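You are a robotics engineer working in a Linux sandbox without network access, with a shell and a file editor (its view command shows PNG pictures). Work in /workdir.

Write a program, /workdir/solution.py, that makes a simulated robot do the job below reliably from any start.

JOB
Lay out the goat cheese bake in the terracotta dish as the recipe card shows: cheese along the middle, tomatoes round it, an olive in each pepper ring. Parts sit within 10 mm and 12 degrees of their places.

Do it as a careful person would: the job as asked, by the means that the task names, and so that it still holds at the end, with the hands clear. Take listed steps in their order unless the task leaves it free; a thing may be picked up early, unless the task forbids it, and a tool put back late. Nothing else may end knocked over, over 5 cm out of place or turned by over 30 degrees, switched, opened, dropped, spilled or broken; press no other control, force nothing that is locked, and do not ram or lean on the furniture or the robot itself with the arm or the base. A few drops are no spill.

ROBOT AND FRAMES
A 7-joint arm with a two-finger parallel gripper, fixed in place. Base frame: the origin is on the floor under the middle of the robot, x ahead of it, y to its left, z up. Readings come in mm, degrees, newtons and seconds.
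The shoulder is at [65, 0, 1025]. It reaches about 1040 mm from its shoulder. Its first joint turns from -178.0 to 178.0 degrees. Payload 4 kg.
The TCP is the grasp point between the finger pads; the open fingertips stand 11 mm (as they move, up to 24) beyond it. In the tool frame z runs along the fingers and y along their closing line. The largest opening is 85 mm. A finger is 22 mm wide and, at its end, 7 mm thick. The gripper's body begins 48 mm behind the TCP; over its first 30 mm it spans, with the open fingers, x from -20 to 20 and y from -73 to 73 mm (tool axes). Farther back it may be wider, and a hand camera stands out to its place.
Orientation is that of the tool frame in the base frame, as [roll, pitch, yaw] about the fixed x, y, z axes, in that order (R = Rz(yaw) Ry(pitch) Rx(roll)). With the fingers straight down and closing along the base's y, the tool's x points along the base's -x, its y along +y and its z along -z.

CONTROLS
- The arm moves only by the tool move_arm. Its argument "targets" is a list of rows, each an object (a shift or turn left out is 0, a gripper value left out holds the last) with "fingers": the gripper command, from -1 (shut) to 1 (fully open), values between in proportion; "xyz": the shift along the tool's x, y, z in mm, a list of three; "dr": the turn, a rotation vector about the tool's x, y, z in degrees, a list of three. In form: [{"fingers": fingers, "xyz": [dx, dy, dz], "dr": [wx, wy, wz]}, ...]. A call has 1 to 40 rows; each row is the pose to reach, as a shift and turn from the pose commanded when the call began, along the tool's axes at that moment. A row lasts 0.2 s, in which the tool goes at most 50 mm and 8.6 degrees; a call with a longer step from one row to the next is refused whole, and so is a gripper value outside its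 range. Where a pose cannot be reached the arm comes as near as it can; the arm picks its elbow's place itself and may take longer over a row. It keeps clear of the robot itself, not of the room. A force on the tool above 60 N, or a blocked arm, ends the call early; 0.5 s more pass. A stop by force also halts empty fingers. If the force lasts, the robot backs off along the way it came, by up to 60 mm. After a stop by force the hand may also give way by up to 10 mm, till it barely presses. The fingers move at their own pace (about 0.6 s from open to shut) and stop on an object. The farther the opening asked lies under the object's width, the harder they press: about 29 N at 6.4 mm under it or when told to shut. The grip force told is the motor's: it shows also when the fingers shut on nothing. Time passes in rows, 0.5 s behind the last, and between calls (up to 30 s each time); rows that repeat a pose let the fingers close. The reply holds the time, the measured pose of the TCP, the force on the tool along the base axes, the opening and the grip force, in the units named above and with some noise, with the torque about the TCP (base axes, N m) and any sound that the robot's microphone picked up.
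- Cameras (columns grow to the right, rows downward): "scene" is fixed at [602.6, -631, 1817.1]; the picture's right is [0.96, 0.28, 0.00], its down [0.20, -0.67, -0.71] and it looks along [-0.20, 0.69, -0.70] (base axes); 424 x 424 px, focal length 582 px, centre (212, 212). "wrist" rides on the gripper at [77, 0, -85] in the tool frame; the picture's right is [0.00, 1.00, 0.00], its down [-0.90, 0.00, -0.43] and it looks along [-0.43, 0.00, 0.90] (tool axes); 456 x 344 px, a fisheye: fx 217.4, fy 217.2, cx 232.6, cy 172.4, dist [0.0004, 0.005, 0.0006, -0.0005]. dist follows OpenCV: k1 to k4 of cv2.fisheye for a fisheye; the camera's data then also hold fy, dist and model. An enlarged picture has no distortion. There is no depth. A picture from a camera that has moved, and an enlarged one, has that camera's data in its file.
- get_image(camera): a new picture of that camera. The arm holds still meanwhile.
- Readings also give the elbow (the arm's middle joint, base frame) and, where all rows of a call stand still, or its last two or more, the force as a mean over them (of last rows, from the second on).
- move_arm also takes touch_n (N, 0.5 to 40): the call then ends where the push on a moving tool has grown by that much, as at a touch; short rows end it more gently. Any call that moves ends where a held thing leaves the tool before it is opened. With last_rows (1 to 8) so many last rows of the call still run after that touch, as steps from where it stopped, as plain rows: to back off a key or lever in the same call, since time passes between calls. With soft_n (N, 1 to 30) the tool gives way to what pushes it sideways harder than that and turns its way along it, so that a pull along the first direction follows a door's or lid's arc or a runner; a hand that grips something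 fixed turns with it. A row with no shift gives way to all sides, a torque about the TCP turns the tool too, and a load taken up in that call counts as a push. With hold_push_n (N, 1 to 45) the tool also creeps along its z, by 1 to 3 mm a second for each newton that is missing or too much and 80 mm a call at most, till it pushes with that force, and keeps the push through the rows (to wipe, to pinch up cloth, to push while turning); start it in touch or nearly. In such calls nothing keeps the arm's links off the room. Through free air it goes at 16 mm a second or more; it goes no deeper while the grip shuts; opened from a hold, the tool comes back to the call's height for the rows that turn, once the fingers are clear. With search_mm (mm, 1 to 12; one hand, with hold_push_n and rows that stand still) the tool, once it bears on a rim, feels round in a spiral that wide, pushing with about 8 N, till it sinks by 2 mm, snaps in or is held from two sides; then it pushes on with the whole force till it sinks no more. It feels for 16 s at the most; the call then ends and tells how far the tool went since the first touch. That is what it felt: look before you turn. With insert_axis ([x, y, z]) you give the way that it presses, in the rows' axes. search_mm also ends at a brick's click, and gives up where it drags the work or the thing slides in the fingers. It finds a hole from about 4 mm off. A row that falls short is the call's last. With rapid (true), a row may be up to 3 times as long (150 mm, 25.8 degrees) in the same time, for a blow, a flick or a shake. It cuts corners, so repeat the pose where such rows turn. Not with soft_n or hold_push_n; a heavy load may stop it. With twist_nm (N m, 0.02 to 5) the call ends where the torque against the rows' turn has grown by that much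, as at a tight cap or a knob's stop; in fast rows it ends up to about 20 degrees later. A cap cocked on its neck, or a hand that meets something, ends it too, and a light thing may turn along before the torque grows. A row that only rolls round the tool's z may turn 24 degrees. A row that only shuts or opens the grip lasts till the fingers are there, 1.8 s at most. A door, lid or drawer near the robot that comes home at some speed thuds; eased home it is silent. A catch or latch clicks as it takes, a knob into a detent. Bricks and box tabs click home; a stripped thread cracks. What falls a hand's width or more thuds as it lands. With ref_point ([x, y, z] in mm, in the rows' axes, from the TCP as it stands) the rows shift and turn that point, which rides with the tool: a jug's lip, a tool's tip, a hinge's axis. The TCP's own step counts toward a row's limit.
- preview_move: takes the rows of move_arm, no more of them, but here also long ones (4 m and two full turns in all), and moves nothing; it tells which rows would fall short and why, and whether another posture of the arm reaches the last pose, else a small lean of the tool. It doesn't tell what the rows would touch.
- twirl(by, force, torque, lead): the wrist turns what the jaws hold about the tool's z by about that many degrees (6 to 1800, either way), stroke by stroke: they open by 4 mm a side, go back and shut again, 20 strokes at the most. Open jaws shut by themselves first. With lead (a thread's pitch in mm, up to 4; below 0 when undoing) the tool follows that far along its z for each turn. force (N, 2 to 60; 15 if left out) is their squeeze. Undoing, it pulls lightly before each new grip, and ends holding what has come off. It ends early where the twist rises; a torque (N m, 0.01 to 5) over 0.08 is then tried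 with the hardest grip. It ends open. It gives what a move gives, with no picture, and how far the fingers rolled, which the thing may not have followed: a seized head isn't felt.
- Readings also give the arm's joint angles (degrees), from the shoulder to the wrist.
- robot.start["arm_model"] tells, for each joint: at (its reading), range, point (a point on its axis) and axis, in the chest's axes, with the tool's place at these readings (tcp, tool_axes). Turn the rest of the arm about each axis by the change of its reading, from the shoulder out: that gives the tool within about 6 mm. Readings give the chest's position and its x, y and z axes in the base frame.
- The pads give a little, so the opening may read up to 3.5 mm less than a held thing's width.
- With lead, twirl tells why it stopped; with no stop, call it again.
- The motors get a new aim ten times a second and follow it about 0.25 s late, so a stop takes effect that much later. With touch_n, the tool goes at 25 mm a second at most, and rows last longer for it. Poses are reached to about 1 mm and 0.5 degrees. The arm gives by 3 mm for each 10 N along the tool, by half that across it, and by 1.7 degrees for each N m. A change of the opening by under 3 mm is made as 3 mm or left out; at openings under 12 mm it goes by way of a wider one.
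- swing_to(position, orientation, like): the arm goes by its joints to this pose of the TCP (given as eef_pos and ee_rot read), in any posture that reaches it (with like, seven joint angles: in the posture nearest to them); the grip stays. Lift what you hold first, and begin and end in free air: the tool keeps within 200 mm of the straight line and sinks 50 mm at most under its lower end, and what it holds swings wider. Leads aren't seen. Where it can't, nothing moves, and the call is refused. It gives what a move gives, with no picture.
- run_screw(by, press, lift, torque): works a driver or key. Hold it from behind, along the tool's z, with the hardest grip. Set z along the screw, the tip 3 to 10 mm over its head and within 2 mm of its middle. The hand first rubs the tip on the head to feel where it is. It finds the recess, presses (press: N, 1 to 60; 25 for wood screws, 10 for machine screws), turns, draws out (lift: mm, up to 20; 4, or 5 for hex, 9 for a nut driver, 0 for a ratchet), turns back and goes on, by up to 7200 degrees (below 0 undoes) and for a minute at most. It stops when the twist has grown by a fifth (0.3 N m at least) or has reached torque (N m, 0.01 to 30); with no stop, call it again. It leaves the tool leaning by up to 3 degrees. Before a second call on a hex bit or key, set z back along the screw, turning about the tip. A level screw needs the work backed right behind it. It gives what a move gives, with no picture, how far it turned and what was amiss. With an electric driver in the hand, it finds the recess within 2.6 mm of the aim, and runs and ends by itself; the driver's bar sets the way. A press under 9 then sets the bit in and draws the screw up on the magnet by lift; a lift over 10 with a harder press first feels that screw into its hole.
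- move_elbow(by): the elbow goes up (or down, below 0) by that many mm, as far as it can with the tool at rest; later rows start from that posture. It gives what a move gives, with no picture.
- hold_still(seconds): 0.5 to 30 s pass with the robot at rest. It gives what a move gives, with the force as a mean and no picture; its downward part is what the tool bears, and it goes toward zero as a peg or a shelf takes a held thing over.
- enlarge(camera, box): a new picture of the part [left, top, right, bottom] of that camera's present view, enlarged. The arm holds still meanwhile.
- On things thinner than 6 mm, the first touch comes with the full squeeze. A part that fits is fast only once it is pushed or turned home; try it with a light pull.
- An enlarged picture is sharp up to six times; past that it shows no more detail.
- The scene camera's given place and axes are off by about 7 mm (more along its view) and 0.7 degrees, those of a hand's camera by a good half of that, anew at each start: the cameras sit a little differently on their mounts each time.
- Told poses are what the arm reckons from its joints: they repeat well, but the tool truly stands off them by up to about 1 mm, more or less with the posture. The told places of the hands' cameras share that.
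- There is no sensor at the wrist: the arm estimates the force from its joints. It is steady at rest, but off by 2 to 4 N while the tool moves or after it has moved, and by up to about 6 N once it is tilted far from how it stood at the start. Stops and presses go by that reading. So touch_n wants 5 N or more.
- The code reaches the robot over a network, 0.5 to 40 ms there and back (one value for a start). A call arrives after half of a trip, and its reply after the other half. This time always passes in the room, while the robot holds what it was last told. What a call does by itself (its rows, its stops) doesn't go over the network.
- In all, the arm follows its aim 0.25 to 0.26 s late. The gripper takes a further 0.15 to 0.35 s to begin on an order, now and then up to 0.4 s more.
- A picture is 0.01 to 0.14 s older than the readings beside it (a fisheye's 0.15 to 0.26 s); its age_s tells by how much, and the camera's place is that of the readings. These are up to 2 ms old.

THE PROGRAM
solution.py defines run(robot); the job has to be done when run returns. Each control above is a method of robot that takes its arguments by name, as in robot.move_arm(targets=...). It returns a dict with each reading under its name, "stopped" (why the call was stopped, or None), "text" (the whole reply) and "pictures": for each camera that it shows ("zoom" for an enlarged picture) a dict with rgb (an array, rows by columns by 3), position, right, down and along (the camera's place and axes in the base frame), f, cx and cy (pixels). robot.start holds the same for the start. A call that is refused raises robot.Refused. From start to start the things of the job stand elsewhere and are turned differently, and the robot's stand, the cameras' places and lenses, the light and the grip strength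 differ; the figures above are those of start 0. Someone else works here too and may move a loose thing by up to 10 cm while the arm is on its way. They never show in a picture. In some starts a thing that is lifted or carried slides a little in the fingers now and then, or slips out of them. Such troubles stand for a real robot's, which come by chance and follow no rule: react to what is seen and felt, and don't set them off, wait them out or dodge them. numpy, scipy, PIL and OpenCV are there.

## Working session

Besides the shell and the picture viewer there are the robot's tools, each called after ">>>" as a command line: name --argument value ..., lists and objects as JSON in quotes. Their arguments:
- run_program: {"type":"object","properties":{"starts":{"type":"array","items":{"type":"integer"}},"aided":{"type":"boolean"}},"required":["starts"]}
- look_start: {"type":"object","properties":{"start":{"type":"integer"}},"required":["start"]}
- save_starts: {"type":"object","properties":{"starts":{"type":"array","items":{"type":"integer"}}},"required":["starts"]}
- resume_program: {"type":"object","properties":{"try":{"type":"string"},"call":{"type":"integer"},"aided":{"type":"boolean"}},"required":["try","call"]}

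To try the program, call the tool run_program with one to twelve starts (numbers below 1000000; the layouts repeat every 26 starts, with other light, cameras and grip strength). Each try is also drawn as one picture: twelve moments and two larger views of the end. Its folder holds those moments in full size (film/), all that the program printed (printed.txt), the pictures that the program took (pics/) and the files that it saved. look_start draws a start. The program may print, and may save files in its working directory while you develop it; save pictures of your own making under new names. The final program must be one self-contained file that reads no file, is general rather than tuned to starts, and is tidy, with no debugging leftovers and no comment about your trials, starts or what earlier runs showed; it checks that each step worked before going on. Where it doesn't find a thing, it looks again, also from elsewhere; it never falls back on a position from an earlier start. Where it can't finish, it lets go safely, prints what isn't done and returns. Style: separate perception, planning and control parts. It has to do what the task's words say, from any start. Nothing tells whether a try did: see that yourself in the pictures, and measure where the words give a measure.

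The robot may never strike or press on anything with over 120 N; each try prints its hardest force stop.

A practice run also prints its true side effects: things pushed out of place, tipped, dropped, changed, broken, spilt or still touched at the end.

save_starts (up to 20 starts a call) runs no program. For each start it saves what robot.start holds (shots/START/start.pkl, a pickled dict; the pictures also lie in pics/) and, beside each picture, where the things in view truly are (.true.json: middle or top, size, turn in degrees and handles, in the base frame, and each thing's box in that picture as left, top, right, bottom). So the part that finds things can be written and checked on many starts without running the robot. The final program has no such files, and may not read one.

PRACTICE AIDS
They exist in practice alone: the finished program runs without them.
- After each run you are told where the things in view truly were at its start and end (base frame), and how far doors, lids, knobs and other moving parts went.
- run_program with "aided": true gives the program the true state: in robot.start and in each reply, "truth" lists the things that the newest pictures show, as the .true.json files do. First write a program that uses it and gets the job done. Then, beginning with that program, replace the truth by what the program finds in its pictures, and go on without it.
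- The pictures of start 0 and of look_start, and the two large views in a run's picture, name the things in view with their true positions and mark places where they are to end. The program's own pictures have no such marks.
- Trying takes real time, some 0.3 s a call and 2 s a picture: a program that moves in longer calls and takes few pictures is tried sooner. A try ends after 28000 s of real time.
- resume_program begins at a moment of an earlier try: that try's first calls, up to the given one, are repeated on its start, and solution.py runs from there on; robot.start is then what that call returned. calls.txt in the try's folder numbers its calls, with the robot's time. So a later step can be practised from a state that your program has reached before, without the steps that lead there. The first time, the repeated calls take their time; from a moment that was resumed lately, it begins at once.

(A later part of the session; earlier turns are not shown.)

View /workdir/runs/061_start2/film.png

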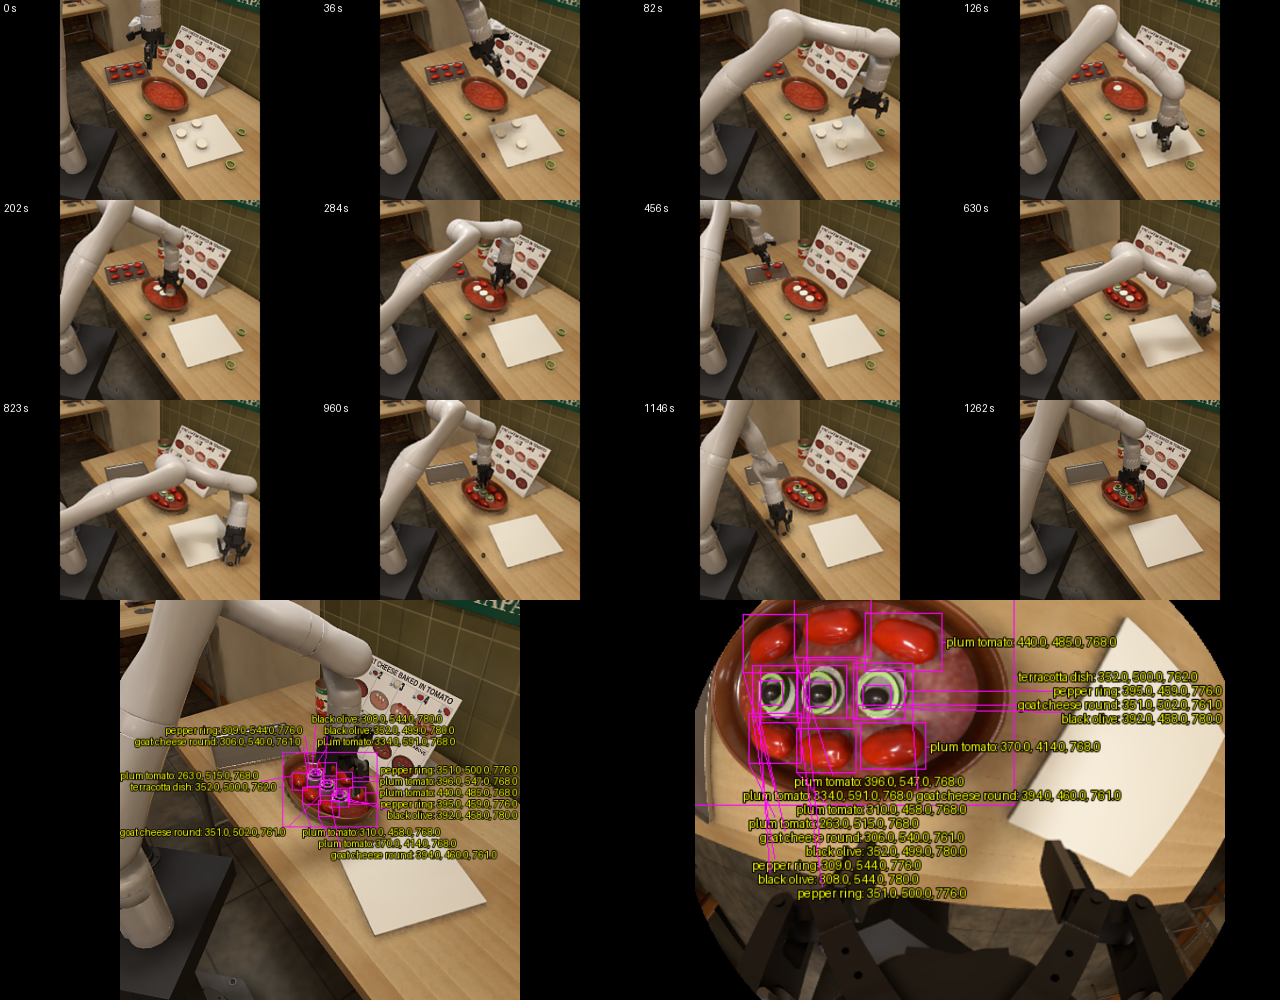

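```bash
cd /workdir; ls dev runs | tr '\n' ' '; echo; for f in dev/exp2[6-9].py dev/exp30.py; do echo "--- $f"; cat $f | cut -c1-260; done; ls *.md notes* 2>/dev/null
```

```text
dev: S.py _card.py build.py cal.pkl cal0.py cal1.py card.py card2.py card3.py card4.py card5.py chk.py collect_base.py collect_run.py data.py e_roll.py e_roll2.py ed.py exp1.py exp10.py exp11.py exp12.py exp13.py exp14.py exp15.py exp16.py exp17.py exp18.py exp19.py exp2.py exp20.py exp21.py exp22.py exp23.py exp24.py exp25.py exp26.py exp27.py exp28.py exp29.py exp3.py exp30.py exp4.py exp5.py exp6.py exp7.py exp8.py exp9.py exp_base.py fault1.py fault2.py grips.py holds.py lib.py mkcases.py mont.py olives.py pic.py pics2.py r.py rimp.py rimv.py shape.py shape3.py shape4.py shim.py show.py sol.py spk.py src_v1 src_v2 src_v3 src_v4 src_v5 src_v6 stats.py str.pkl t_cal.py t_can.py t_corner.py t_dbg.py t_edge.py t_find.py t_fit.py t_free.py t_grip.py t_grip2.py t_hit.py t_j7.py t_k.py t_map.py t_moved.py t_none.py t_ol.py t_ol2.py t_ol3.py t_ol4.py t_oli.py t_oli2.py t_oli3.py t_over.py t_plan.py t_push.py t_push2.py t_push3.py t_push4.py t_put.py t_put2.py t_reach.py t_rect.py t_ref.py t_refit.py t_right.py t_ring.py t_ring2.py t_roll.py t_roll2.py t_roll3.py t_sc.py t_sil.py t_sil2.py t_skin.py t_slab.py t_slide.py t_stand.py t_str.py t_str2.py t_str3.py t_str4.py t_str5.py t_str6.py t_str7.py t_surv.py t_tom.py t_tom2.py t_tom3.py t_ts.py t_views.py t_zone.py tidy1.py tile.py tomfit.py tomfit2.py tomfit3.py tomgrip.py tr.py trim.py v_ch.py v_fp.py v_ol.py  runs: 002_start1 004_start3 005_start3 006_start3 007_start1 007_start12 008_start12 008_start18 008_start19 008_start9 009_start10 009_start14 009_start17 009_start20 009_start22 009_start25 009_start4 009_start5 010_start0 011_start0 012_start0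 013_start0 013_start1 013_start15 013_start18 013_start3 013_start7 014_start0 014_start15 014_start7 015_start15 016_start15 017_start15 018_start15 019_start0 019_start15 019_start18 020_start15 021_start15 022_start15 022_start7 023_start15 023_start26 023_start27 023_start28 023_start29 023_start30 023_start31 023_start32 023_start33 023_start34 024_start15 024_start26 024_start28 025_start0 025_start1 025_start15 025_start18 025_start2 025_start20 025_start3 025_start7 026_start1 027_start1 028_start1 029_start1 030_start1 030_start10 030_start11 030_start12 030_start13 030_start14 030_start16 030_start4 030_start5 030_start6 030_start8 030_start9 031_start12 032_start12 033_start0 033_start2 033_start7 034_start12 034_start17 034_start19 034_start21 034_start22 034_start23 035_start17 036_start14 036_start17 036_start5 036_start6 037_start14 037_start15 038_start15 039_start14 039_start15 039_start17 039_start5 040_start14 040_start15 040_start17 040_start5 040_start6 041_start35 041_start36 041_start37 041_start38 042_start12 042_start17 042_start19 042_start21 042_start22 042_start23 043_start22 044_start19 045_start35 045_start39 045_start40 045_start41 045_start42 045_start43 045_start44 045_start45 045_start46 045_start47 045_start48 045_start49 046_start13 046_start3 046_start44 046_start8 047_start44 047_start45 047_start47 047_start48 047_start50 047_start51 047_start52 047_start53 047_start54 047_start55 047_start56 047_start8 048_start17 048_start52 049_start52 050_start17 050_start52 051_start52 052_start0 052_start17 053_start52 054_start52 055_start52 056_start52 057_start52 058_start52 059_start14 059_start17 059_start3 060_start11 060_start3 061_start15 061_start2 061_start26 061_start7 
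--- dev/exp26.py
import time
PRE=[40.0,38.5,37.3]
def run(robot):
    x=X(robot);arm=x.arm;arm.rise(1075);rng=np.random.default_rng()
    card=find_card(View.of(robot.start['pictures']['scene']));x.around=Surroundings(card)
    T=robot.start['truth'];log=open('trace.txt','w')
    items=[t for t in T if 'tomato' in t['name']]
    def rows(o,n=1):
        t0=arm.reading['clock'];arm.aimed_opening=o
        arm.reading=r=robot.move_arm(targets=[{'fingers':o/42.5-1}]*n)
        return '%.1f:%.0f%s(%.1f)'%(r['opening'],r['gripper_force'],'!'*bool(r['stopped']),r['clock']-t0)
    def close(o):
        a=rows(o);b=rows(o)
        return a if a.split(':')[0]==b.split(':')[0] else a+'>'+b
    for k,t in enumerate(items):
      try:
        w=38.5;low=9;AIM=33.3;pre=PRE[k%3]
        def at(t):
            p=x.down(t['centre'],t['foot_top_z'][0]+low+fingertip(w),t['yaw'])
            if reach_margin(p.shifted(UP*60))<10:
                c=Frame(np.array(t['centre'],float),p.axes)
                p=max((c@Frame(np.zeros(3),turn([0,a,0]))@c.inverse()@p for a in (-14,14)),key=reach_margin).shifted(UP*2)
            return p
        arm.aimed_opening=w+16;x.go(at(t).shifted(UP*60))
        x.see();t=x.thing(t['name'],t['centre']);p=at(t)@Frame.level(*rng.uniform(-1,1,2),0,rng.uniform(-1,1));x.go(p.shifted(UP*60))
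        arm.slide(p,8);out=['pre %.1f aim %.1f:'%(pre,AIM)]
        for n in range(12):
            if n: rows(w+16);arm.follow([p@Frame.level(0,rng.uniform(.3,1.5)*(-1)**n,0,rng.uniform(1,2.5)*(-1)**n)])
            a=rows(pre);time.sleep(rng.uniform(0.3,.4));out.append(('['+a+']' if n==0 or arm.reading['gripper_force']>1 else '')+close(AIM))
            if arm.reading['gripper_force']<3 and arm.opening<arm.aimed_opening+1: out.append('BROKEN');break
        print(' '.join(out),file=log,flush=True)
        rows(w+16,2);arm.slide(p.shifted(UP*60),20)
      except (Trouble,robot.Refused) as e: print(k,e,file=log,flush=True);arm.rise(860)
    arm.rise(900)
--- dev/exp27.py
import time
def run(robot):
    x=X(robot);arm=x.arm;arm.rise(1075);rng=np.random.default_rng()
    card=find_card(View.of(robot.start['pictures']['scene']));x.around=Surroundings(card)
    T=robot.start['truth'];log=open('trace.txt','w')
    items=[t for t in T if 'tomato' in t['name']]
    pv=robot.preview_move(targets=[{'xyz':[0,0,1]}]);print(list(pv),file=log,flush=True)
    def poll():
        return robot.preview_move(targets=[{'xyz':[0,0,.1]}]) if 'opening' in pv else robot.get_image(camera='scene')
    def series(o,n,move):
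        t0=arm.reading['clock'];arm.aimed_opening=o
        r=robot.move_arm(targets=[{'fingers':o/42.5-1,'xyz':[move,0,0]}]);out=[];last=None
        for _ in range(n):
            cur=(r['opening'],round(r['gripper_force']))
            if cur!=last: out.append('%.2f|%.1f:%d'%(r['clock']-t0,*cur))
            last=cur;time.sleep(.04);r=poll()
        arm.reading=robot.hold_still(seconds=.5)
        print(o,*out,'=>',arm.opening,arm.reading['gripper_force'],file=log,flush=True)
    for k,t in enumerate(items[:4]):
        w=38.5;low=9;AIM=(31.9,33.3,30.4,34.0)[k]
        def at(t):
            p=x.down(t['centre'],t['foot_top_z'][0]+low+fingertip(w),t['yaw'])
            if reach_margin(p.shifted(UP*60))<10:
                c=Frame(np.array(t['centre'],float),p.axes)
                p=max((c@Frame(np.zeros(3),turn([0,a,0]))@c.inverse()@p for a in (-14,14)),key=reach_margin).shifted(UP*2)
            return p
        arm.aimed_opening=w+16;x.go(at(t).shifted(UP*60))
        x.see();t=x.thing(t['name'],t['centre']);p=at(t);x.go(p.shifted(UP*60))
        arm.slide(p,8)
        for n in range(3):
            arm.open_to(80);arm.follow([p@Frame.level(-1.5,0,0,0)]);series(AIM,22,3)
            if not arm.holding: break
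        arm.open_to(w+16);arm.slide(p.shifted(UP*60),20)
    arm.rise(900)
--- dev/exp28.py
import time,os
def run(robot):
    for v in range(99):
        try: os.mkdir('/tmp/var28_%d'%v);break
        except FileExistsError: pass
    name,w,AIM,low,cross,pitch=VARS[v%len(VARS)]
    x=X(robot);arm=x.arm;arm.rise(1075);rng=np.random.default_rng()
    card=find_card(View.of(robot.start['pictures']['scene']));x.around=Surroundings(card)
    T=robot.start['truth'];out=[name]
    items=[t for t in T if 'tomato' in t['name']]
    def rows(o,n=1):
        t0=arm.reading['clock'];arm.aimed_opening=o
        arm.reading=r=robot.move_arm(targets=[{'fingers':o/42.5-1}]*n)
        return '%.1f:%.0f%s(%.1f)'%(r['opening'],r['gripper_force'],'!'*bool(r['stopped']),r['clock']-t0)
    for k,t in enumerate(items):
      try:
        def at(t):
            p=x.down(t['centre'],t['foot_top_z'][0]+low+fingertip(w),t['yaw']+cross)
            if reach_margin(p.shifted(UP*60))<10:
                c=Frame(np.array(t['centre'],float),p.axes);ax=np.cross(UP,heading(bearing(p.origin-SHOULDER)))
                p=max((Frame(c.origin+turn(ax*a)@(p.origin-c.origin),turn(ax*a)@p.axes) for a in (-12,12)),key=reach_margin).shifted(UP*2)
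            return p
        o=w+(16 if not cross else 7);arm.aimed_opening=o;x.go(at(t).shifted(UP*60))
        p=at(t)@Frame.level(*rng.uniform(-1,1,2),0,rng.uniform(-1,1));x.go(p.shifted(UP*60))
        arm.feel_to(p,5);time.sleep(rng.uniform(0,.1));a=rows(AIM);x.wait(.5);out.append(a+'>%.1f:%.0f'%(arm.opening,arm.reading['gripper_force']))
        arm.slide(arm.pose.shifted(UP*15),5);x.see();t2=x.thing(t['name'],t['centre']);out.append('[%d %d]'%(t2['centre'][2]-t['centre'][2],t2['tilt']));arm.slide(p,5)
        rows(o,2);arm.slide(p.shifted(UP*60),20)
      except (Trouble,robot.Refused) as e: out.append(str(e));arm.rise(860)
    arm.rise(900);print(*out)
VARS=[('L55',63,55,9,90,0)]
--- dev/exp29.py
import time
AIMS=[35.6,36.3,37.0]
def run(robot):
    x=X(robot);arm=x.arm;arm.rise(1075);rng=np.random.default_rng()
    card=find_card(View.of(robot.start['pictures']['scene']));x.around=Surroundings(card)
    T=robot.start['truth'];log=open('trace.txt','w')
    items=[t for t in T if 'tomato' in t['name']]
    def rows(o,n=1):
        t0=arm.reading['clock'];arm.aimed_opening=o
        arm.reading=r=robot.move_arm(targets=[{'fingers':o/42.5-1}]*n)
        return '%.1f:%.1f%s(%.1f)'%(r['opening'],r['gripper_force'],'!'*bool(r['stopped']),r['clock']-t0)
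    def close(o):
        a=rows(o);b=rows(o)
        return a if a.split(':')[0]==b.split(':')[0] else a+'>'+b
    for k,t in enumerate(items):
      try:
        w=38.5;low=9;AIM=AIMS[k%3]
        def at(t):
            p=x.down(t['centre'],t['foot_top_z'][0]+low+fingertip(w),t['yaw'])
            if reach_margin(p.shifted(UP*60))<10:
                c=Frame(np.array(t['centre'],float),p.axes)
                p=max((c@Frame(np.zeros(3),turn([0,a,0]))@c.inverse()@p for a in (-14,14)),key=reach_margin).shifted(UP*2)
            return p
        arm.aimed_opening=w+16;x.go(at(t).shifted(UP*60))
        x.see();t=x.thing(t['name'],t['centre']);p=at(t)@Frame.level(*rng.uniform(-1,1,2),0,rng.uniform(-1,1));x.go(p.shifted(UP*60))
        arm.slide(p,8);out=['aim %.1f:'%AIM]
        for n in range(12):
            if n: rows(w+16);arm.follow([p@Frame.level(0,rng.uniform(.3,1.5)*(-1)**n,0,rng.uniform(1,2.5)*(-1)**n)])
            time.sleep(rng.uniform(0,.1));out.append(close(AIM))
            if arm.reading['gripper_force']<.5: out.append('NONE');break
        arm.slide(arm.pose.shifted(UP*15),5);x.see();out.append('lift %s %.1f'%(x.thing(t['name'],t['centre'])['centre'][2]-t['centre'][2],arm.reading['gripper_force']));arm.slide(p,5)
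        print(' '.join(out),file=log,flush=True)
        rows(w+16,2);arm.slide(p.shifted(UP*60),20)
      except (Trouble,robot.Refused) as e: print(k,e,file=log,flush=True);arm.rise(860)
    arm.rise(900)
--- dev/exp30.py
import time,os
def run(robot):
    x=X(robot);arm=x.arm;arm.rise(1075);rng=np.random.default_rng()
    card=find_card(View.of(robot.start['pictures']['scene']));x.around=Surroundings(card)
    T=robot.start['truth']
    items=[t for t in T if 'tomato' in t['name']]
    def st(): r=arm.reading;return '%.1f:%.1f z%.1f F%.0f%s'%(r['opening'],r['gripper_force'],r['eef_pos'][2]-p.origin[2],r['contact_force'][2],'!'*bool(r['stopped']))
    for k,t in enumerate(items):
      try:
        w=38.5;low=6;o=(34.5,35.3,36.1)[k%3];out=['o %.1f'%o]
        def at(t):
            p=x.down(t['centre'],t['foot_top_z'][0]+low+fingertip(w),t['yaw'])
            if reach_margin(p.shifted(UP*60))<10:
                c=Frame(np.array(t['centre'],float),p.axes);ax=np.cross(UP,heading(bearing(p.origin-SHOULDER)))
                p=max((Frame(c.origin+turn(ax*a)@(p.origin-c.origin),turn(ax*a)@p.axes) for a in (-12,12)),key=reach_margin).shifted(UP*2)
            return p
        arm.aimed_opening=o;p=at(t);x.go(p.shifted(UP*60));arm.slide(backed(p,24),20);out.append(st())
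        for d in (14,10,5,0): arm.slide(backed(p,d),2);out.append(st())
        x.wait(.5);out.append(st())
        arm.slide(arm.pose.shifted(UP*25),5);x.see();t2=x.thing(t['name'],t['centre']);out.append('lift %s tilt %s '%(t2['centre'][2]-t['centre'][2],t2['tilt'])+st());arm.slide(arm.pose.shifted(UP*-(t2['centre'][2]-t['centre'][2])),5)
        arm.open_to(50);arm.slide(p.shifted(UP*60),20)
      except (Trouble,robot.Refused) as e: out.append(str(e));arm.rise(860)
      print(*out,sep=' | ')
    arm.rise(900)
```

```bash
cd /workdir; grep -n -B3 -A4 -E '#(124|149|177|202|227|253) hold_still' runs/061_start15/trace.txt | grep -E 'move_arm|hold_still' | sed -E 's/j7 [-0-9,]*//' | cut -c1-170; ls runs/061_start15; head -c 1500 runs/061_start15/printed.txt; sed -n 120,128p runs/061_start15/calls.txt | cut -c1-250
```

```text
204- 199.4   #122 move_arm 13 T [143.9, 544.9, 777.6] F [-1.4, 1.3, -0.6] op 54.3/54.5 g 0.0   
205- 201.7   #123 move_arm 3  [143.8, 545.0, 777.9] F [-1.6, 1.0, -0.9] op 35.1/31.9 g 12.7   HELD [ 0.9  0.5 18.3] yaw -1 tilt 1
206: 202.7   #124 hold_still 0  [143.9, 545.0, 777.9] F [-1.7, 0.9, -0.9] op 35.1/31.9 g 14.3   HELD [ 0.8  0.4 18.3] yaw -1 tilt 1
207- 204.2   #125 move_arm 5  [143.8, 544.9, 785.8] F [-1.4, 0.6, -2.0] op 35.1/31.9 g 14.1   HELD [ 1.   0.5 18.2] yaw -1 tilt 1
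208- 205.7   #126 move_arm 5  [143.8, 545.3, 837.3] F [-1.9, 0.8, -2.8] op 35.1/31.9 g 14.1   HELD [ 0.7  0.7 18.7] yaw -1 tilt 1
209- 209.4   #127 move_arm 16  [389.2, 460.4, 836.2] F [-1.3, 1.2, -1.2] op 35.1/31.9 g 14.1   HELD [ 0.2  0.4 18.5] yaw -1 tilt 1
252- 239.1   #147 move_arm 14 T [160.6, 666.7, 776.6] F [-0.7, 2.3, 0.9] op 54.3/54.5 g 0.0   
253- 241.1   #148 move_arm 3  [160.5, 666.8, 776.9] F [-0.8, 2.6, 0.8] op 34.4/31.9 g 9.9   HELD [-0.3  1.4 17.5] yaw -2 tilt 1
254: 242.1   #149 hold_still 0  [160.5, 666.8, 776.9] F [-0.7, 2.7, 0.8] op 34.4/31.9 g 9.9   HELD [-0.3  1.4 17.5] yaw -2 tilt 1
255- 243.4   #150 move_arm 4  [160.6, 667.0, 785.2] F [-0.1, 0.8, -1.4] op 34.4/31.9 g 9.5   HELD [-0.4  1.6 16.8] yaw -2 tilt 1
256- 244.9   #151 move_arm 5  [160.1, 666.1, 835.4] F [-0.6, 1.9, -1.1] op 34.4/31.9 g 9.7   HELD [-0.2  0.5 16.9] yaw -2 tilt 1
257- 249.4   #152 move_arm 20  [490.2, 376.7, 835.7] F [-0.8, 0.7, -1.4] op 34.4/31.9 g 10.4   HELD [ 0.   0.4 17.1] yaw -2 tilt 1
258- 250.5   #153 move_arm 3  [503.1, 365.6, 835.3] F [-1.0, 0.4, -1.1] op 34.4/31.9 g 9.9   HELD [-0.6  0.7 17.8] yaw -2 tilt 0
303- 283.8   #175 move_arm 14 T [231.2, 712.8, 775.0] F [-0.9, 0.8, 0.5] op 55.3/54.5 g 0.2   
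304- 285.5   #176 move_arm 3  [231.2, 713.0, 775.4] F [-0.5, 0.8, 2.5] op 35.1/31.9 g 16.3   HELD [ 0.9  0.6 14.7] yaw 0 tilt 2
305: 286.5   #177 hold_still 0  [231.2, 713.0, 775.4] F [-0.4, 1.1, 2.9] op 35.1/31.9 g 16.8   HELD [ 0.9  0.6 14.7] yaw 0 tilt 2
306- 287.8   #178 move_arm 4  [231.1, 713.3, 782.7] F [-0.4, 0.0, -2.3] op 35.1/31.9 g 16.6   HELD [ 0.8  0.9 15. ] yaw 0 tilt 2
307- 289.3   #179 move_arm 5  [231.2, 712.9, 834.0] F [-0.8, 0.1, -1.6] op 35.1/31.9 g 16.0   HELD [ 0.9  0.5 15.3] yaw 0 tilt 2
308- 293.4   #180 move_arm 18  [448.8, 419.0, 835.4] F [-1.2, 2.3, -2.2] op 35.1/31.9 g 15.9   HELD [ 0.8  0.1 15.7] yaw -0 tilt 2
351- 322.2   #200 move_arm 13 T [215.3, 592.3, 778.1] F [-0.5, 0.3, 1.3] op 54.3/54.5 g 0.0   
352- 324.4   #201 move_arm 3  [215.3, 592.3, 778.1] F [-0.9, 0.3, 0.7] op 34.4/31.9 g 7.3   HELD [ 0.9 -0.3 18.1] yaw 1 tilt 1
353: 325.4   #202 hold_still 0  [215.3, 592.3, 778.1] F [-0.9, 0.2, 0.7] op 34.4/31.9 g 6.7   HELD [ 0.9 -0.3 18.1] yaw 1 tilt 1
354- 326.7   #203 move_arm 4  [215.7, 592.9, 786.2] F [-0.2, 1.0, -2.6] op 34.4/31.9 g 7.4   HELD [ 0.2  0.  18.2] yaw 1 tilt 1
355- 328.2   #204 move_arm 5  [215.4, 592.2, 836.8] F [-0.2, 2.1, -0.2] op 34.4/31.9 g 7.3   HELD [ 0.8 -0.4 17.8] yaw 1 tilt 1
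356- 332.1   #205 move_arm 17  [318.9, 375.0, 837.0] F [0.0, 1.0, -0.5] op 34.4/31.9 g 7.3   HELD [ 0.  -0.1 18. ] yaw -0 tilt 1
400- 362.0   #225 move_arm 13 T [94.0, 612.8, 776.8] F [0.1, -0.4, -0.3] op 54.3/54.5 g 0.0   
401- 364.4   #226 move_arm 3  [94.1, 612.8, 777.3] F [0.3, -0.3, -0.3] op 32.5/31.9 g 2.4  stopped in row 3: the held thing left the tool; the commande HELD [ 0.4 -1.1 18
402: 365.4   #227 hold_still 0  [94.0, 612.8, 777.3] F [0.2, -0.3, -0.3] op 32.5/31.9 g 2.0   HELD [ 0.5 -1.  18. ] yaw 2 tilt 2
403- 366.8   #228 move_arm 4  [94.1, 612.8, 785.2] F [0.8, -0.4, -2.9] op 32.5/31.9 g 1.9   HELD [ 0.4 -1.1 17.9] yaw 2 tilt 2
404- 368.2   #229 move_arm 5  [93.8, 613.3, 836.3] F [0.9, -0.3, -2.6] op 32.5/31.9 g 2.2   HELD [ 0.4 -0.5 17.9] yaw 2 tilt 2
405- 372.8   #230 move_arm 20  [419.4, 292.7, 835.1] F [-1.3, -0.9, -1.1] op 32.5/31.9 g 2.3   HELD [ 0.2 -0.5 17.6] yaw 2 tilt 1
406- 373.9   #231 move_arm 3  [431.7, 280.3, 835.2] F [-0.5, -0.1, -1.6] op 32.5/31.9 g 2.4   HELD [-0.5 -0.7 17.7] yaw 2 tilt 2
451- 400.8   #251 move_arm 14 T [284.4, 641.7, 775.7] F [-0.8, -0.3, 1.0] op 54.3/54.5 g 0.1   
452- 402.5   #252 move_arm 3  [284.5, 641.7, 775.8] F [-0.7, -0.5, 1.1] op 35.1/31.9 g 15.7   HELD [ 0.6  0.1 15.8] yaw -1 tilt 1
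453: 403.5   #253 hold_still 0  [284.4, 641.7, 775.8] F [-0.6, -0.5, 1.1] op 35.1/31.9 g 15.7   HELD [ 0.7  0.2 15.8] yaw -1 tilt 1
454- 404.8   #254 move_arm 4  [284.2, 641.5, 783.7] F [0.4, -0.4, -2.1] op 35.1/31.9 g 15.5   HELD [ 0.2  0.9 15.7] yaw -1 tilt 1
455- 406.3   #255 move_arm 5  [284.5, 641.5, 835.2] F [-0.6, 1.2, -0.9] op 35.1/31.9 g 15.2   HELD [ 0.   0.7 15.2] yaw -1 tilt 1
456- 410.2   #256 move_arm 17  [370.5, 320.8, 833.2] F [0.2, 1.3, -1.3] op 35.1/31.9 g 15.8   HELD [ 0.3 -0.3 16.2] yaw -0 tilt 2
calls.txt
film
film.png
fits.pkl
log.pkl
pics
printed.txt
snap.pkl
solution.py
trace.txt
Trying again: the olive slipped out.
Trying again: the olive slipped out.
Trying again: the olive slipped out.
Trying again: the olive slipped out.
Trying again: the olive slipped out.
Trying again: the olive at (60, 0) in the dish is not there.
Trying again: the fingers did not get hold of the olive.
Trying again: the fingers did not get hold of the olive.
Trying again: the fingers did not get hold of the olive.
Trying again: the olive at (60, 0) in the dish is not there.
Trying again: no olive lies where one was seen.
The bake is laid out.
120 196.3 s move_arm
121 196.3 s enlarge
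122 199.4 s move_arm
123 201.7 s move_arm
124 202.7 s hold_still
125 204.2 s move_arm
126 205.7 s move_arm
127 209.4 s move_arm
128 209.4 s get_image
```

```bash
cd /workdir; for r in 048_start52 049_start52 050_start52 051_start52 053_start52 054_start52 055_start52 056_start52 057_start52 058_start52; do echo "--- $r: $(grep -o 'AIM[S]*=[^;]*' runs/$r/solution.py | tail -1 | cut -c1-50) $(grep -o '^VARS=.*' runs/$r/solution.py | cut -c1-100)"; cat runs/$r/trace.txt 2>/dev/null | head -6 | cut -c1-260; head -7 runs/$r/printed.txt | cut -c1-260; done
```

```text
--- 048_start52: AIM=AIMS[k%3] 
aim 31.9: 34.3:9(1.9) 31.6:1!(2.4)>32.0:1!(0.5) BROKEN
aim 30.4: 33.2:10(2.1) 32.8:13(2.0) 32.8:8(2.0) 32.8:10(2.0) 32.8:10(1.9) 32.8:10(1.9) 32.8:9(1.6) 32.8:11(1.8) 32.8:14(2.1) 32.8:14(2.0)
aim 29.0: 32.0:24(1.2)>32.5:17(1.2) 32.0:14(1.8) 31.6:15(1.5) 32.5:16(1.7) 31.6:12(2.0) 32.0:14(1.8) 31.6:12(2.0) 32.5:16(1.8) 32.0:15(2.0) 32.0:15(1.9)
aim 31.9: 34.3:9(1.9) 34.0:11(1.4) 34.3:10(2.0) 33.7:10(1.4) 34.0:8(2.1) 34.0:10(1.9) 32.5:1!(2.4) BROKEN
aim 30.4: 33.7:16(1.9) 33.7:13(1.9) 32.8:10(2.1) 33.2:14(1.5) 32.8:12(1.8) 33.2:11(2.0) 32.8:11(1.7) 33.2:8(2.1)>32.8:12(0.7) 32.5:10(1.9) 33.2:10(1.8)
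aim 29.0: 31.6:20(1.3)>32.0:15(0.8) 32.5:16(1.7) 31.6:11(2.5) 32.0:15(1.9) 32.0:14(1.8) 32.5:14(2.0) 32.0:14(1.8) 32.0:15(1.7) 32.0:16(1.7) 32.0:14(1.7)>32.5:15(0.7)
--- 049_start52:  
[-31.5, 641.8, 776.0]
{'by': -6, 'force': 8, 'lead': -1} -> 25.7:0.0 (12.5s) [-32.9, 643.4, 780.2] None |  [0.8, 0.4, -1.4] / mean force: [0.76, 0.51, -1.35] / moment: [0.19, 0.05, -0.12] / opening: 25.7 / gripper_force: 0.0 / joint angles: [90.4, 62.4, -19.4, 55.6, 18.9, 64.2, -54
25.7 0.1
[33.4, 577.9, 775.3]
{'by': -30, 'force': 8, 'lead': -4} -> 25.7:0.0 (5.5s) [33.3, 578.2, 777.0] None | .8, 0.3, -1.7] / mean force: [0.93, 0.41, -1.41] / moment: [-0.04, 0.03, -0.19] / opening: 25.7 / gripper_force: 0.0 / joint angles: [80.5, 55.0, -23.8, 75.8, 24.5, 54.0, -25.7]
25.7 0.1
--- 050_start52: AIM=AIMS[k%3] 
aim 33.3: 35.5:10(1.9) 35.5:11(1.3) 35.2:11(1.4) 35.5:10(1.9) 35.5:8(2.3) 35.2:10(1.3) 33.7:0!(2.1) BROKEN
aim 34.0: 36.4:8(1.3) 35.5:17(1.1)>34.0:2!(1.3) BROKEN
aim 34.7: 36.7:7(1.2) 34.3:0!(2.6)>34.9:0(0.8) BROKEN
aim 33.3: 35.5:10(2.0) 35.5:7(2.1) 35.5:10(1.9) 32.5:6(2.4)>34.3:4!(0.5) 34.9:5(1.2) 34.3:4(1.2) 34.3:4(1.1) 34.3:4(1.2) 34.3:4(1.2) 34.0:7(1.2) 33.7:0!(1.8) BROKEN
aim 34.0: 36.0:8(1.4) 35.5:18(1.2)>36.0:6!(1.2) 35.2:7(1.2) 35.5:7(1.5) 35.5:5(1.2) 35.5:6(1.2) 35.5:5(1.2) 36.0:5(1.7) 35.5:7(1.4) 35.5:6(1.2) 31.6:29(1.3)>34.3:0!(0.8) BROKEN
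aim 34.7: 36.4:5(1.2) 36.4:8(1.2) 36.0:4(1.2) 36.7:6(1.1) 36.0:7(1.4) 33.7:36(1.3)>34.9:0!(0.8) BROKEN
--- 051_start52:  
36.4 85 1 1.30s 38.4:11.8 | 1.00s 38.4:11.6 | 1.00s 38.4:11.7 | 1.10s 38.4:11.8
36.4 57 1 1.30s 38.1:12.7 | 1.00s 38.4:9.3 | 1.00s 38.4:9.9 | 1.10s 38.4:10.0
36.4 85 2 1.50s 38.1:11.6 | 1.00s 38.4:9.6 | 1.00s 38.4:9.9 | 1.10s 38.4:9.2
36.4 57 2 0.90s 38.1:8.9 | 1.00s 38.1:9.2 | 1.10s 38.1:8.6 | 1.00s 38.1:8.6
36.4 85 3 1.60s 38.4:7.1 | 1.00s 38.4:6.7 | 1.10s 38.4:7.3 | 1.00s 38.4:7.3
36.4 57 3 1.10s 38.1:8.8 | 1.00s 38.1:8.5 | 1.10s 38.1:8.7 | 1.00s 38.1:8.8
--- 053_start52: AIM=33.3 
pre 40.0 aim 33.3: [40.0:0(1.1)]33.7:0!(2.5) BROKEN
pre 38.5 aim 33.3: [38.4:1(1.1)]34.0:2!(2.4) BROKEN
pre 37.3 aim 33.3: [38.1:1(1.3)]35.5:10(2.2) 35.2:9(2.0) 33.2:0(2.2)>33.7:0!(0.5) BROKEN
pre 40.0 aim 33.3: [40.5:0(1.4)]31.3:31(1.5)>33.7:0!(0.8) BROKEN
pre 38.5 aim 33.3: [38.4:0(1.1)]34.3:6(1.8) 34.3:6(1.7) 29.9:28(1.6)>33.7:0!(0.8) BROKEN
pre 37.3 aim 33.3: [38.1:1(1.1)]36.0:11(1.5) [37.6:2(1.1)]35.5:12(2.0) 35.5:8(2.1) 35.2:9(2.0) 31.6:34(2.3)>32.0:2!(0.7) BROKEN
--- 054_start52: AIM=(31.9,33.3,30.4,34.0)[k] 
['stopped', 'text', 'every row is in reach', 'truth', 'pictures']
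Traceback (most recent call last):
  File "solution.py", line 1860, in run
    arm.open_to(80);arm.follow([p@Frame.level(-1.5,0,0,0)]);series(AIM,22,3)
--- 055_start52:  VARS=[('a31.2',38.5,31.2,9,0,0),('a30.4',38.5,30.4,9,0,0),('L56',63,56,9,90,0),('L54',63,54,9,90,0)]
a31.2 33.2:8(1.8)>33.7:9 33.2:8(1.9)>33.2:8 33.7:10(1.8)>33.7:10 33.7:15(2.0)>34.0:13 34.0:12(2.2)>34.0:12 29.2:32(1.4)>31.3:0
--- 056_start52:  VARS=[('a31.2',38.5,31.2,9,0,0),('a30.4',38.5,30.4,9,0,0),('L56',63,56,9,90,0),('L54',63,54,9,90,0)]
L56 55.6:0!(2.0)>55.9:0 58.8:11(1.8)>58.8:11 57.6:0!(2.2)>57.6:0 55.9:36(1.3)>56.8:0 58.5:8(1.1)>58.5:8 55.9:0!(2.0)>55.9:0
--- 057_start52: AIM=AIMS[k%3] 
aim 35.6: 36.7:6.7(1.4) 32.0:25.0(1.3)>36.4:0.1!(0.9) NONE lift 0.0 0.0
aim 36.3: 36.4:0.1!(2.0) NONE lift 0.0 0.0
aim 37.0: 38.1:1.3(1.2) 37.6:3.3(1.3) 37.6:0.3(1.1) 38.1:1.2(1.2) 37.2:1.3(1.2) 37.6:1.8(1.2)>38.1:1.7(0.7) 37.6:0.7(1.1) 37.2:2.0(1.0)>37.6:2.3(0.7) 37.6:1.2(1.2) 38.1:1.1(1.2) 37.2:1.4(1.1) 37.6:2.2(1.2)>38.1:2.0(0.7) lift 0.0 0.0
aim 35.6: 36.7:4.6(1.3) 37.2:5.1(1.2) 37.2:4.9(1.2) 37.2:4.7(1.2) 36.7:5.7(1.0) 32.0:25.1(1.4)>36.0:0.0!(0.8) NONE lift 0.0 0.0
aim 36.3: 36.4:5.2(1.4) 36.7:0.2!(1.8) NONE lift 0.0 0.0
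aim 37.0: 37.6:1.1(1.0) 36.7:5.5(1.2)>37.2:5.2(0.7) 37.6:1.0(1.2) 38.1:1.4(1.1) 37.2:1.1(1.2) NONE lift 0.0 0.1
--- 058_start52:  
o 34.5 | 34.0:0.1 z24.5 F-1 | 34.0:0.0 z13.2 F-2 | 34.9:0.6 z11.7 F2 | 35.2:2.9 z10.5 F8 | 36.4:6.9 z8.0 F19 | 36.4:6.8 z7.9 F19 | lift 9.0 tilt 0 35.5:4.0 z18.2 F-2
o 35.3 | 35.2:0.0 z24.2 F-2 | 35.2:0.0 z13.8 F-1 | 35.5:0.6 z10.9 F1 | 36.0:3.8 z9.1 F8 | 35.2:0.5 z-5.4 F0 | 35.2:0.6 z-5.2 F-0 | lift 27.0 tilt 17 35.2:0.9 z19.6 F-1
o 36.1 | 36.4:0.1 z23.7 F-0 | 36.4:0.1 z13.6 F-1 | 36.4:0.1 z9.3 F-1 | 36.4:0.1 z5.7 F0 | 36.4:0.5 z0.7 F1 | 36.4:1.2 z0.2 F1 | lift 0.0 tilt 0 36.4:0.1 z24.8 F-0
o 34.5 | 34.3:0.0 z24.2 F-1 | 34.3:0.5 z13.5 F-1 | 34.9:1.2 z11.7 F2 | 35.5:2.6 z10.4 F9 | 36.4:6.8 z8.2 F20 | 34.9:1.6 z-5.5 F3 | lift 26.0 tilt 17 34.9:1.4 z18.3 F-2
o 35.3 | 35.5:0.2 z23.6 F0 | 35.5:0.1 z12.8 F0 | 35.5:0.0 z10.3 F0 | 36.0:0.1 z5.2 F1 | 36.4:2.1 z0.8 F2 | 36.4:1.7 z0.5 F2 | lift 24.0 tilt 1 36.0:1.6 z24.7 F-0
o 36.1 | 36.0:0.0 z23.4 F-1 | 36.0:0.1 z13.6 F-1 | 36.0:0.5 z9.8 F0 | 36.0:1.0 z5.0 F1 | 36.7:1.7 z1.5 F3 | 36.7:2.4 z1.5 F3 | lift 23.0 tilt 0 36.4:1.8 z24.6 F-2
```

```bash
cd /workdir; cat dev/t_k.py dev/tomgrip.py | cut -c1-250; python3 dev/t_k.py 2>&1 | tail -70 | cut -c1-200
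```

```text
import re,glob,sys,numpy as np,collections
D=collections.defaultdict(lambda:collections.defaultdict(list))
for f in sorted(glob.glob('/workdir/runs/0[34]*/trace.txt')):
    run=f.split('/')[-2];s=int(run.split('start')[1]);prev=None
    for l in open(f):
        m=re.match(r'\s*([\d.]+)\s+#(\d+) (move_arm|hold_still) (\d+) (T?).*op ([\d.]+)/([\d.]+) g ([-\d.]+)(.*)',l)
        if not m: continue
        t,n,k,r,T,op,aim,g,rest=m.groups();t,op,aim,g=map(float,(t,op,aim,g))
        if k=='hold_still' and g>3 and aim in (45.0,36.4,13.4,31.9,33.1): D[s][aim].append((op,g))
rows=[]
for s,d in D.items():
    def st(a):
        v=np.array(d[a]) if d[a] else np.zeros((1,2))
        return np.median(v[:,0]),np.median(v[:,1]),np.median(v[:,1]/(v[:,0]-a))
    rows.append((np.mean([st(a)[2] for a in (45.0,36.4,13.4) if d[a]] or [0]),s,'  '.join('%4.1f:%4.1f(%.1f)'%st(a) for a in (45.0,36.4,13.4,31.9,33.1))))
for r in sorted(rows): print('%.2f %3d %s'%r)
import re,glob,sys,numpy as np
rows=[]
for f in sorted(glob.glob('/workdir/runs/*/trace.txt')):
    run=f.split('/')[-2];L=open(f).read().split('\n');prev=None;out=[]
    for i,l in enumerate(L):
        m=re.match(r'\s*([\d.]+)\s+#(\d+) (move_arm|hold_still) (\d+) (T?).*op ([\d.]+)/([\d.]+) g ([-\d.]+)(.*)',l)
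        if not m: continue
        t,n,k,r,T,op,aim,g,rest=m.groups();t,op,aim,g=map(float,(t,op,aim,g))
        if prev and prev[2]>41 and 28<aim<35.5 and k=='move_arm' and prev[4]=='T':
            out.append('%.1f/%.1f:%.1f(%.1fs)%s'%(op,aim,g,t-prev[0],'!!' if 'left the' in rest or g<3 else ''))
        prev=(t,op,aim,g,T)
    if out and (len(sys.argv)<2 or re.search(sys.argv[1],run+' '.join(out))): print(run,*out)
1.94  12 47.2: 3.9(1.6)  39.2: 5.7(2.2)  17.2: 7.6(2.0)  36.2: 9.2(2.1)  36.2: 6.8(2.1)
2.01  53 47.7: 4.9(1.8)  38.8: 5.8(2.3)  17.3: 7.5(1.9)  35.7: 8.4(2.1)   0.0: 0.0(0.0)
2.11   9 47.9: 5.0(1.8)  39.1: 6.7(2.5)  17.3: 7.2(2.0)   0.0: 0.0(0.0)  36.4: 6.2(2.0)
2.14  44 47.6: 5.0(1.9)  39.2: 6.4(2.3)  16.8: 7.5(2.2)  36.0: 9.1(2.2)   0.0: 0.0(0.0)
2.16  11 47.6: 5.3(1.9)  38.8: 6.4(2.3)  17.2: 8.5(2.2)   0.0: 0.0(0.0)  36.4: 7.5(2.2)
2.27   1 47.7: 5.6(2.1)  39.3: 7.5(2.6)  17.1: 7.6(2.2)   0.0: 0.0(0.0)  36.1: 6.1(2.0)
2.43   4 47.7: 5.8(2.4)  39.3: 6.3(2.2)  16.8: 9.3(2.7)   0.0: 0.0(0.0)  36.3: 7.6(2.4)
2.46  54 47.7: 5.3(2.0)  38.5: 6.0(2.6)  16.6: 9.2(2.8)  35.3: 9.3(2.9)   0.0: 0.0(0.0)
2.46  47 47.2: 4.7(2.1)  38.8: 6.6(2.7)  16.8: 9.0(2.5)  35.6: 8.9(2.4)   0.0: 0.0(0.0)
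2.59  46 47.4: 5.0(2.2)  39.4: 8.7(2.9)  16.4: 6.8(2.6)  35.7:11.8(3.0)   0.0: 0.0(0.0)
2.59  49 47.5: 5.8(2.3)  39.1: 7.5(2.8)  16.8: 9.1(2.7)  35.5: 9.6(2.7)   0.0: 0.0(0.0)
2.61  56 47.7: 5.1(1.7)  39.0: 7.7(3.0)  16.6:10.1(3.2)  35.3: 9.3(2.6)   0.0: 0.0(0.0)
2.69   3 47.5: 5.3(2.4)  39.2: 7.1(2.7)  16.9:10.3(2.9)  36.0:11.6(2.8)   0.0: 0.0(0.0)
2.79  48 47.5: 6.0(2.4)  38.8: 7.0(3.0)  16.7: 9.9(3.0)  36.1:11.4(2.7)   0.0: 0.0(0.0)
2.83  35 47.1: 5.8(2.7)  39.1: 8.1(3.1)  16.7: 8.8(2.7)  36.1:10.1(2.5)   0.0: 0.0(0.0)
2.86  51 47.2: 5.2(2.4)  38.9: 7.6(3.4)  16.7: 9.0(2.8)  35.6:11.8(3.0)   0.0: 0.0(0.0)
2.91  45 47.2: 5.7(2.6)  39.2: 8.1(3.0)  16.8:10.3(3.1)  35.8:12.6(3.2)   0.0: 0.0(0.0)
2.91  10 47.6: 6.2(2.5)  38.9: 7.5(3.2)  16.8:10.8(3.1)   0.0: 0.0(0.0)  36.0: 8.6(2.7)
3.07  22 47.5: 7.0(2.8)  38.9: 7.6(3.0)  16.8:11.4(3.4)  35.5:12.6(3.4)  36.0: 9.2(3.1)
3.11  21 47.2: 5.3(2.4)  38.4: 7.8(3.6)  16.8:11.2(3.3)  35.5:11.6(3.2)  36.0: 8.2(2.9)
3.14  16 47.2: 6.4(2.8)  38.8: 7.0(3.2)  16.8:11.4(3.4)   0.0: 0.0(0.0)  36.0: 8.3(2.9)
3.24  23 47.5: 7.1(2.8)  38.8: 8.2(3.6)  16.7:10.9(3.3)  36.1:11.7(2.8)  36.1: 7.7(2.5)
3.34  13 47.5: 7.1(3.1)  38.9: 9.2(3.7)  16.7:10.4(3.3)  35.6:11.7(3.2)  35.6: 6.2(2.5)
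3.41  39 47.2: 6.8(2.9)  38.4: 7.5(3.8)  16.8:12.3(3.6)  35.0:12.8(3.9)   0.0: 0.0(0.0)
3.42  19 47.1: 8.5(3.0)  38.9: 9.1(3.6)  16.8:12.5(3.7)  35.6:13.2(3.7)  36.1: 8.8(2.9)
3.55  40 47.3: 7.6(3.3)  38.7: 8.8(3.8)  16.9:12.3(3.5)  35.1:12.6(3.8)   0.0: 0.0(0.0)
3.77  43 47.7: 7.6(2.8)  38.7:10.2(4.4)  16.8:13.8(4.1)  35.2:13.7(4.4)   0.0: 0.0(0.0)
3.81  42 47.4: 6.6(2.8)  38.7:10.3(4.3)  16.6:14.0(4.4)  35.2:13.8(4.1)   0.0: 0.0(0.0)
3.87   6 47.6: 8.2(3.2)  38.4: 7.8(3.9)  16.8:14.7(4.5)   0.0: 0.0(0.0)  35.6:11.7(4.7)
3.98  50 47.3:10.2(3.9)  38.9:10.4(4.0)  16.8:13.7(4.0)  34.6:10.0(4.2)   0.0: 0.0(0.0)
4.33  55 47.4:10.0(4.2)  38.7:10.2(4.4)  16.6:13.3(4.4)  34.9:11.7(4.1)   0.0: 0.0(0.0)
4.34   8 47.5: 9.5(4.0)  38.8:11.4(4.7)  16.8:14.6(4.3)  35.2:12.3(3.7)  35.5: 9.6(3.6)
4.41  41 47.2:10.2(4.3)  38.5:10.0(4.7)  16.8:14.2(4.3)  34.6:11.9(4.1)   0.0: 0.0(0.0)
4.62   5 47.5:10.7(4.7)  38.9: 8.5(4.5)  16.7:15.5(4.7)   0.0: 0.0(0.0)  35.6: 8.8(3.8)
4.71  14 47.3:11.1(4.8)  38.9: 9.4(4.4)  16.8:16.5(4.9)   0.0: 0.0(0.0)  35.7: 9.0(4.0)
5.01  17 47.3:11.1(4.7)  38.9:11.6(5.5)  16.5:16.4(4.8)  34.6:12.1(4.4)  35.7:11.4(4.7)
5.23  52 47.3:11.2(5.0)  38.4:11.7(5.8)  16.3:14.2(4.9)  34.0: 7.7(4.1)   0.0: 0.0(0.0)
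```

```bash
cd /workdir; tail -8 runs/054_start52/printed.txt | cut -c1-200; cat runs/054_start52/calls.txt | tail -5; cat dev/exp_base.py | cut -c1-200; cat dev/build.py; for r in 050_start17 052_start0 052_start17 048_start17; do echo "--- $r"; head -6 runs/$r/trace.txt | cut -c1-250; head -8 runs/$r/printed.txt | cut -c1-250; done
```

```text
  File "solution.py", line 1860, in run
    arm.open_to(80);arm.follow([p@Frame.level(-1.5,0,0,0)]);series(AIM,22,3)
                                                            ~~~~~~^^^^^^^^^^
  File "solution.py", line 1843, in series
    cur=(r['opening'],round(r['gripper_force']))
         ~^^^^^^^^^^^
KeyError: 'opening'
8 14.0 s move_arm
9 15.0 s hold_still
10 16.1 s move_arm
11 17.5 s move_arm
12 17.6 s get_image
class X:
    def __init__(s,robot):
        s.r=robot;s.arm=Arm(robot);s.around=Surroundings(Frame.level(5000,5000,0,45));s.truth=robot.start.get('truth');np.set_printoptions(suppress=True,precision=1)
    def see(s):
        s.truth=s.r.get_image(camera='wrist')['truth']
    def thing(s,name,near):
        return min((t for t in s.truth if name in t['name']),key=lambda t:spacing(t['centre'],near))
    def down(s,xy,z,yaw,period=180,bias=0):
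        b=bearing(np.array([xy[0],xy[1],0])-SHOULDER)+bias
        return Frame(np.array([xy[0],xy[1],z],float),pointing(b+wrap(yaw-b,period),np.zeros(3)))
    def go(s,p): s.arm.travel(p,s.around)
    def st(s):
        r=s.arm.reading;return '%.1f>%.1f:%.1f%s'%(s.arm.aimed_opening,r['opening'],r['gripper_force'],'!' if r['stopped'] else '')
    def wait(s,t=1.0):
        s.arm.reading=s.r.hold_still(seconds=t)
    def set(s,o):
        s.arm.aimed_opening=o;s.arm.follow([s.arm.pose]);a=s.st();s.wait();return a+' ~'+s.st().split('>')[1]
import glob,sys
def source(): return ''.join(open(f).read() for f in sorted(glob.glob('/workdir/src/*.py'))).rstrip('\n')+'\n'
if __name__=='__main__':
    s=source()
    for f in sys.argv[1:]: s+='\n\n'+open(f).read()
    open('/workdir/solution.py','w').write(s)
--- 050_start17
aim 33.3: 36.0:11(1.8) 35.7:11(2.1) 36.0:10(2.1) 35.7:12(2.2) 35.7:10(1.9) 36.0:8(2.0)>35.7:11(0.7) 35.7:10(1.8) 35.7:10(1.9) 35.1:12(1.2)>35.7:10(1.2) 35.7:10(1.9) 35.7:8(1.9) 33.9:38(1.2)>35.1:0!(1.0) 33.6:1(1.2) BROKEN
aim 34.0: 36.5:10(2.0) 36.5:7(1.9) 35.7:16(1.2)>44.1:0!(1.0) 34.5:1(1.3) BROKEN
aim 34.7: 42.3:3!(2.2)>36.8:7(0.7) 33.9:30(1.4)>36.8:0!(0.9) 34.8:0(1.1) BROKEN
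aim 33.3: 31.9:32(1.6)>33.6:0!(0.8) BROKEN
aim 34.0: 36.5:7(1.1) 36.0:12(2.7) 35.1:16(1.2)>42.0:2!(1.0) 34.5:1(1.2) BROKEN
aim 34.7: 36.0:8(1.2)>36.5:7(0.7) 36.8:6(1.3) 32.5:28(1.3)>37.1:0!(0.9) 34.8:1(1.1) BROKEN
--- 052_start0
   3.3   #1 move_arm 3  [-30.8, 375.5, 1075.2] F [-0.7, -0.2, 2.6] op 85.2/85.0 g 0.0 j7 79,12,-30,69  
   7.8   #2 move_arm 20  [233.5, 396.3, 1084.5] F [-1.3, 0.7, 1.6] op 85.2/85.0 g 0.1 j7 59,6,-8,9  
   9.5   #3 move_arm 6  [275.7, 399.2, 1085.8] F [-0.9, 0.9, 2.4] op 85.2/85.0 g 0.1 j7 56,7,-5,0  
   9.5   #4 pic 0 overview
  14.3   #5 move_arm 20  [336.7, 540.3, 1003.9] F [-0.8, -0.4, 1.3] op 85.2/85.0 g 0.1 j7 68,43,14,-92  
  15.6   #6 move_arm 4  [341.4, 551.4, 997.8] F [-1.8, -0.4, 3.1] op 85.2/85.0 g 0.1 j7 68,46,15,-100  
tomato at [531. 207. 768.] yaw 115.0 tilt 0 pic 15
 low 0.8 11.0 reach -16 89 raised 7.6 4.6
TROUBLE the arm did not get there
TROUBLE the olive slipped out
--- 052_start17
   2.8   #1 move_arm 3  [115.4, 444.6, 1075.2] F [0.1, 0.4, 0.0] op 85.3/85.0 g 0.0 j7 88,18,7,99  
   7.4   #2 move_arm 20  [246.7, 420.3, 1083.6] F [0.1, 0.4, 0.5] op 85.3/85.0 g 0.1 j7 87,9,26,19  
   9.1   #3 move_arm 6  [267.7, 415.9, 1085.4] F [-1.0, -1.0, -0.4] op 85.3/85.0 g 0.0 j7 87,8,28,6  
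   9.1   #4 pic 0 overview
  13.8   #5 move_arm 20  [325.8, 489.4, 1007.0] F [-0.9, -0.8, 0.9] op 85.3/85.0 g 0.1 j7 83,38,45,-76  
  15.4   #6 move_arm 5  [332.0, 498.6, 997.6] F [-0.4, 0.0, 0.2] op 85.3/85.0 g 0.1 j7 82,42,46,-88  
TROUBLE the fingers did not get hold of the tomato
olive at [460. 162. 760.] yaw 112.0 tilt 0 pic 19
 low 0.8 3.6 reach 81 9 raised 0.0 0.5
 short 0.7
 grip 18.8>21.2:13.2
 turned -40 25 tilt 64 op 21.2:13.5
 short 0.4
olive at [457. 159. 760.] yaw 114.0 tilt 82 pic 27
--- 048_start17
aim 31.9: 34.8:11(1.9) 34.8:11(2.0) 34.8:11(1.7) 34.5:10(1.9) 34.5:11(1.7) 34.5:12(1.9) 34.5:11(1.9) 34.5:10(1.9) 34.5:11(1.8) 34.5:13(2.2)
aim 30.4: 32.8:11(2.1) 32.8:10(1.9) 32.5:11(1.6) 32.8:8(2.3)>32.5:10(1.3) 32.8:10(2.0) 32.8:11(2.1) 32.8:10(2.1) 33.1:8(2.1)>32.8:12(0.7) 32.8:10(1.9) 32.8:10(2.0)
aim 29.0: 31.9:16(2.0) 31.9:10(1.9)>31.6:12(0.7) 31.9:14(2.2) 31.6:15(1.7) 31.6:11(1.9) 31.6:14(1.7) 31.9:15(2.2) 31.6:12(1.9) 31.9:13(2.1) 31.6:14(2.0)
aim 31.9: 34.5:12(1.9) 33.9:7(2.0) 33.9:11(1.4) 34.5:10(1.8) 33.9:10(1.4) 33.6:13(1.6)>33.9:9(0.7) 34.5:8(1.9)>33.9:10(0.7) 33.6:11(1.1) 33.9:11(1.3) 33.9:10(1.8)
aim 30.4: 33.6:16(1.8) 33.9:14(2.0) 33.6:14(2.0) 33.6:18(1.4) 33.6:14(2.1) 33.1:12(2.1) 33.1:14(1.4)>32.8:14(0.7) 33.1:12(1.9) 32.8:17(1.2) 33.1:11(1.9)
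aim 29.0: 32.5:24(1.1) 31.9:16(2.0) 32.5:18(2.1) 31.9:16(2.2) 32.5:14(1.9) 31.9:18(1.3) 31.9:16(1.8) 31.6:20(1.3)>31.9:14(0.7) 31.9:17(1.4) 31.9:14(1.9)
```

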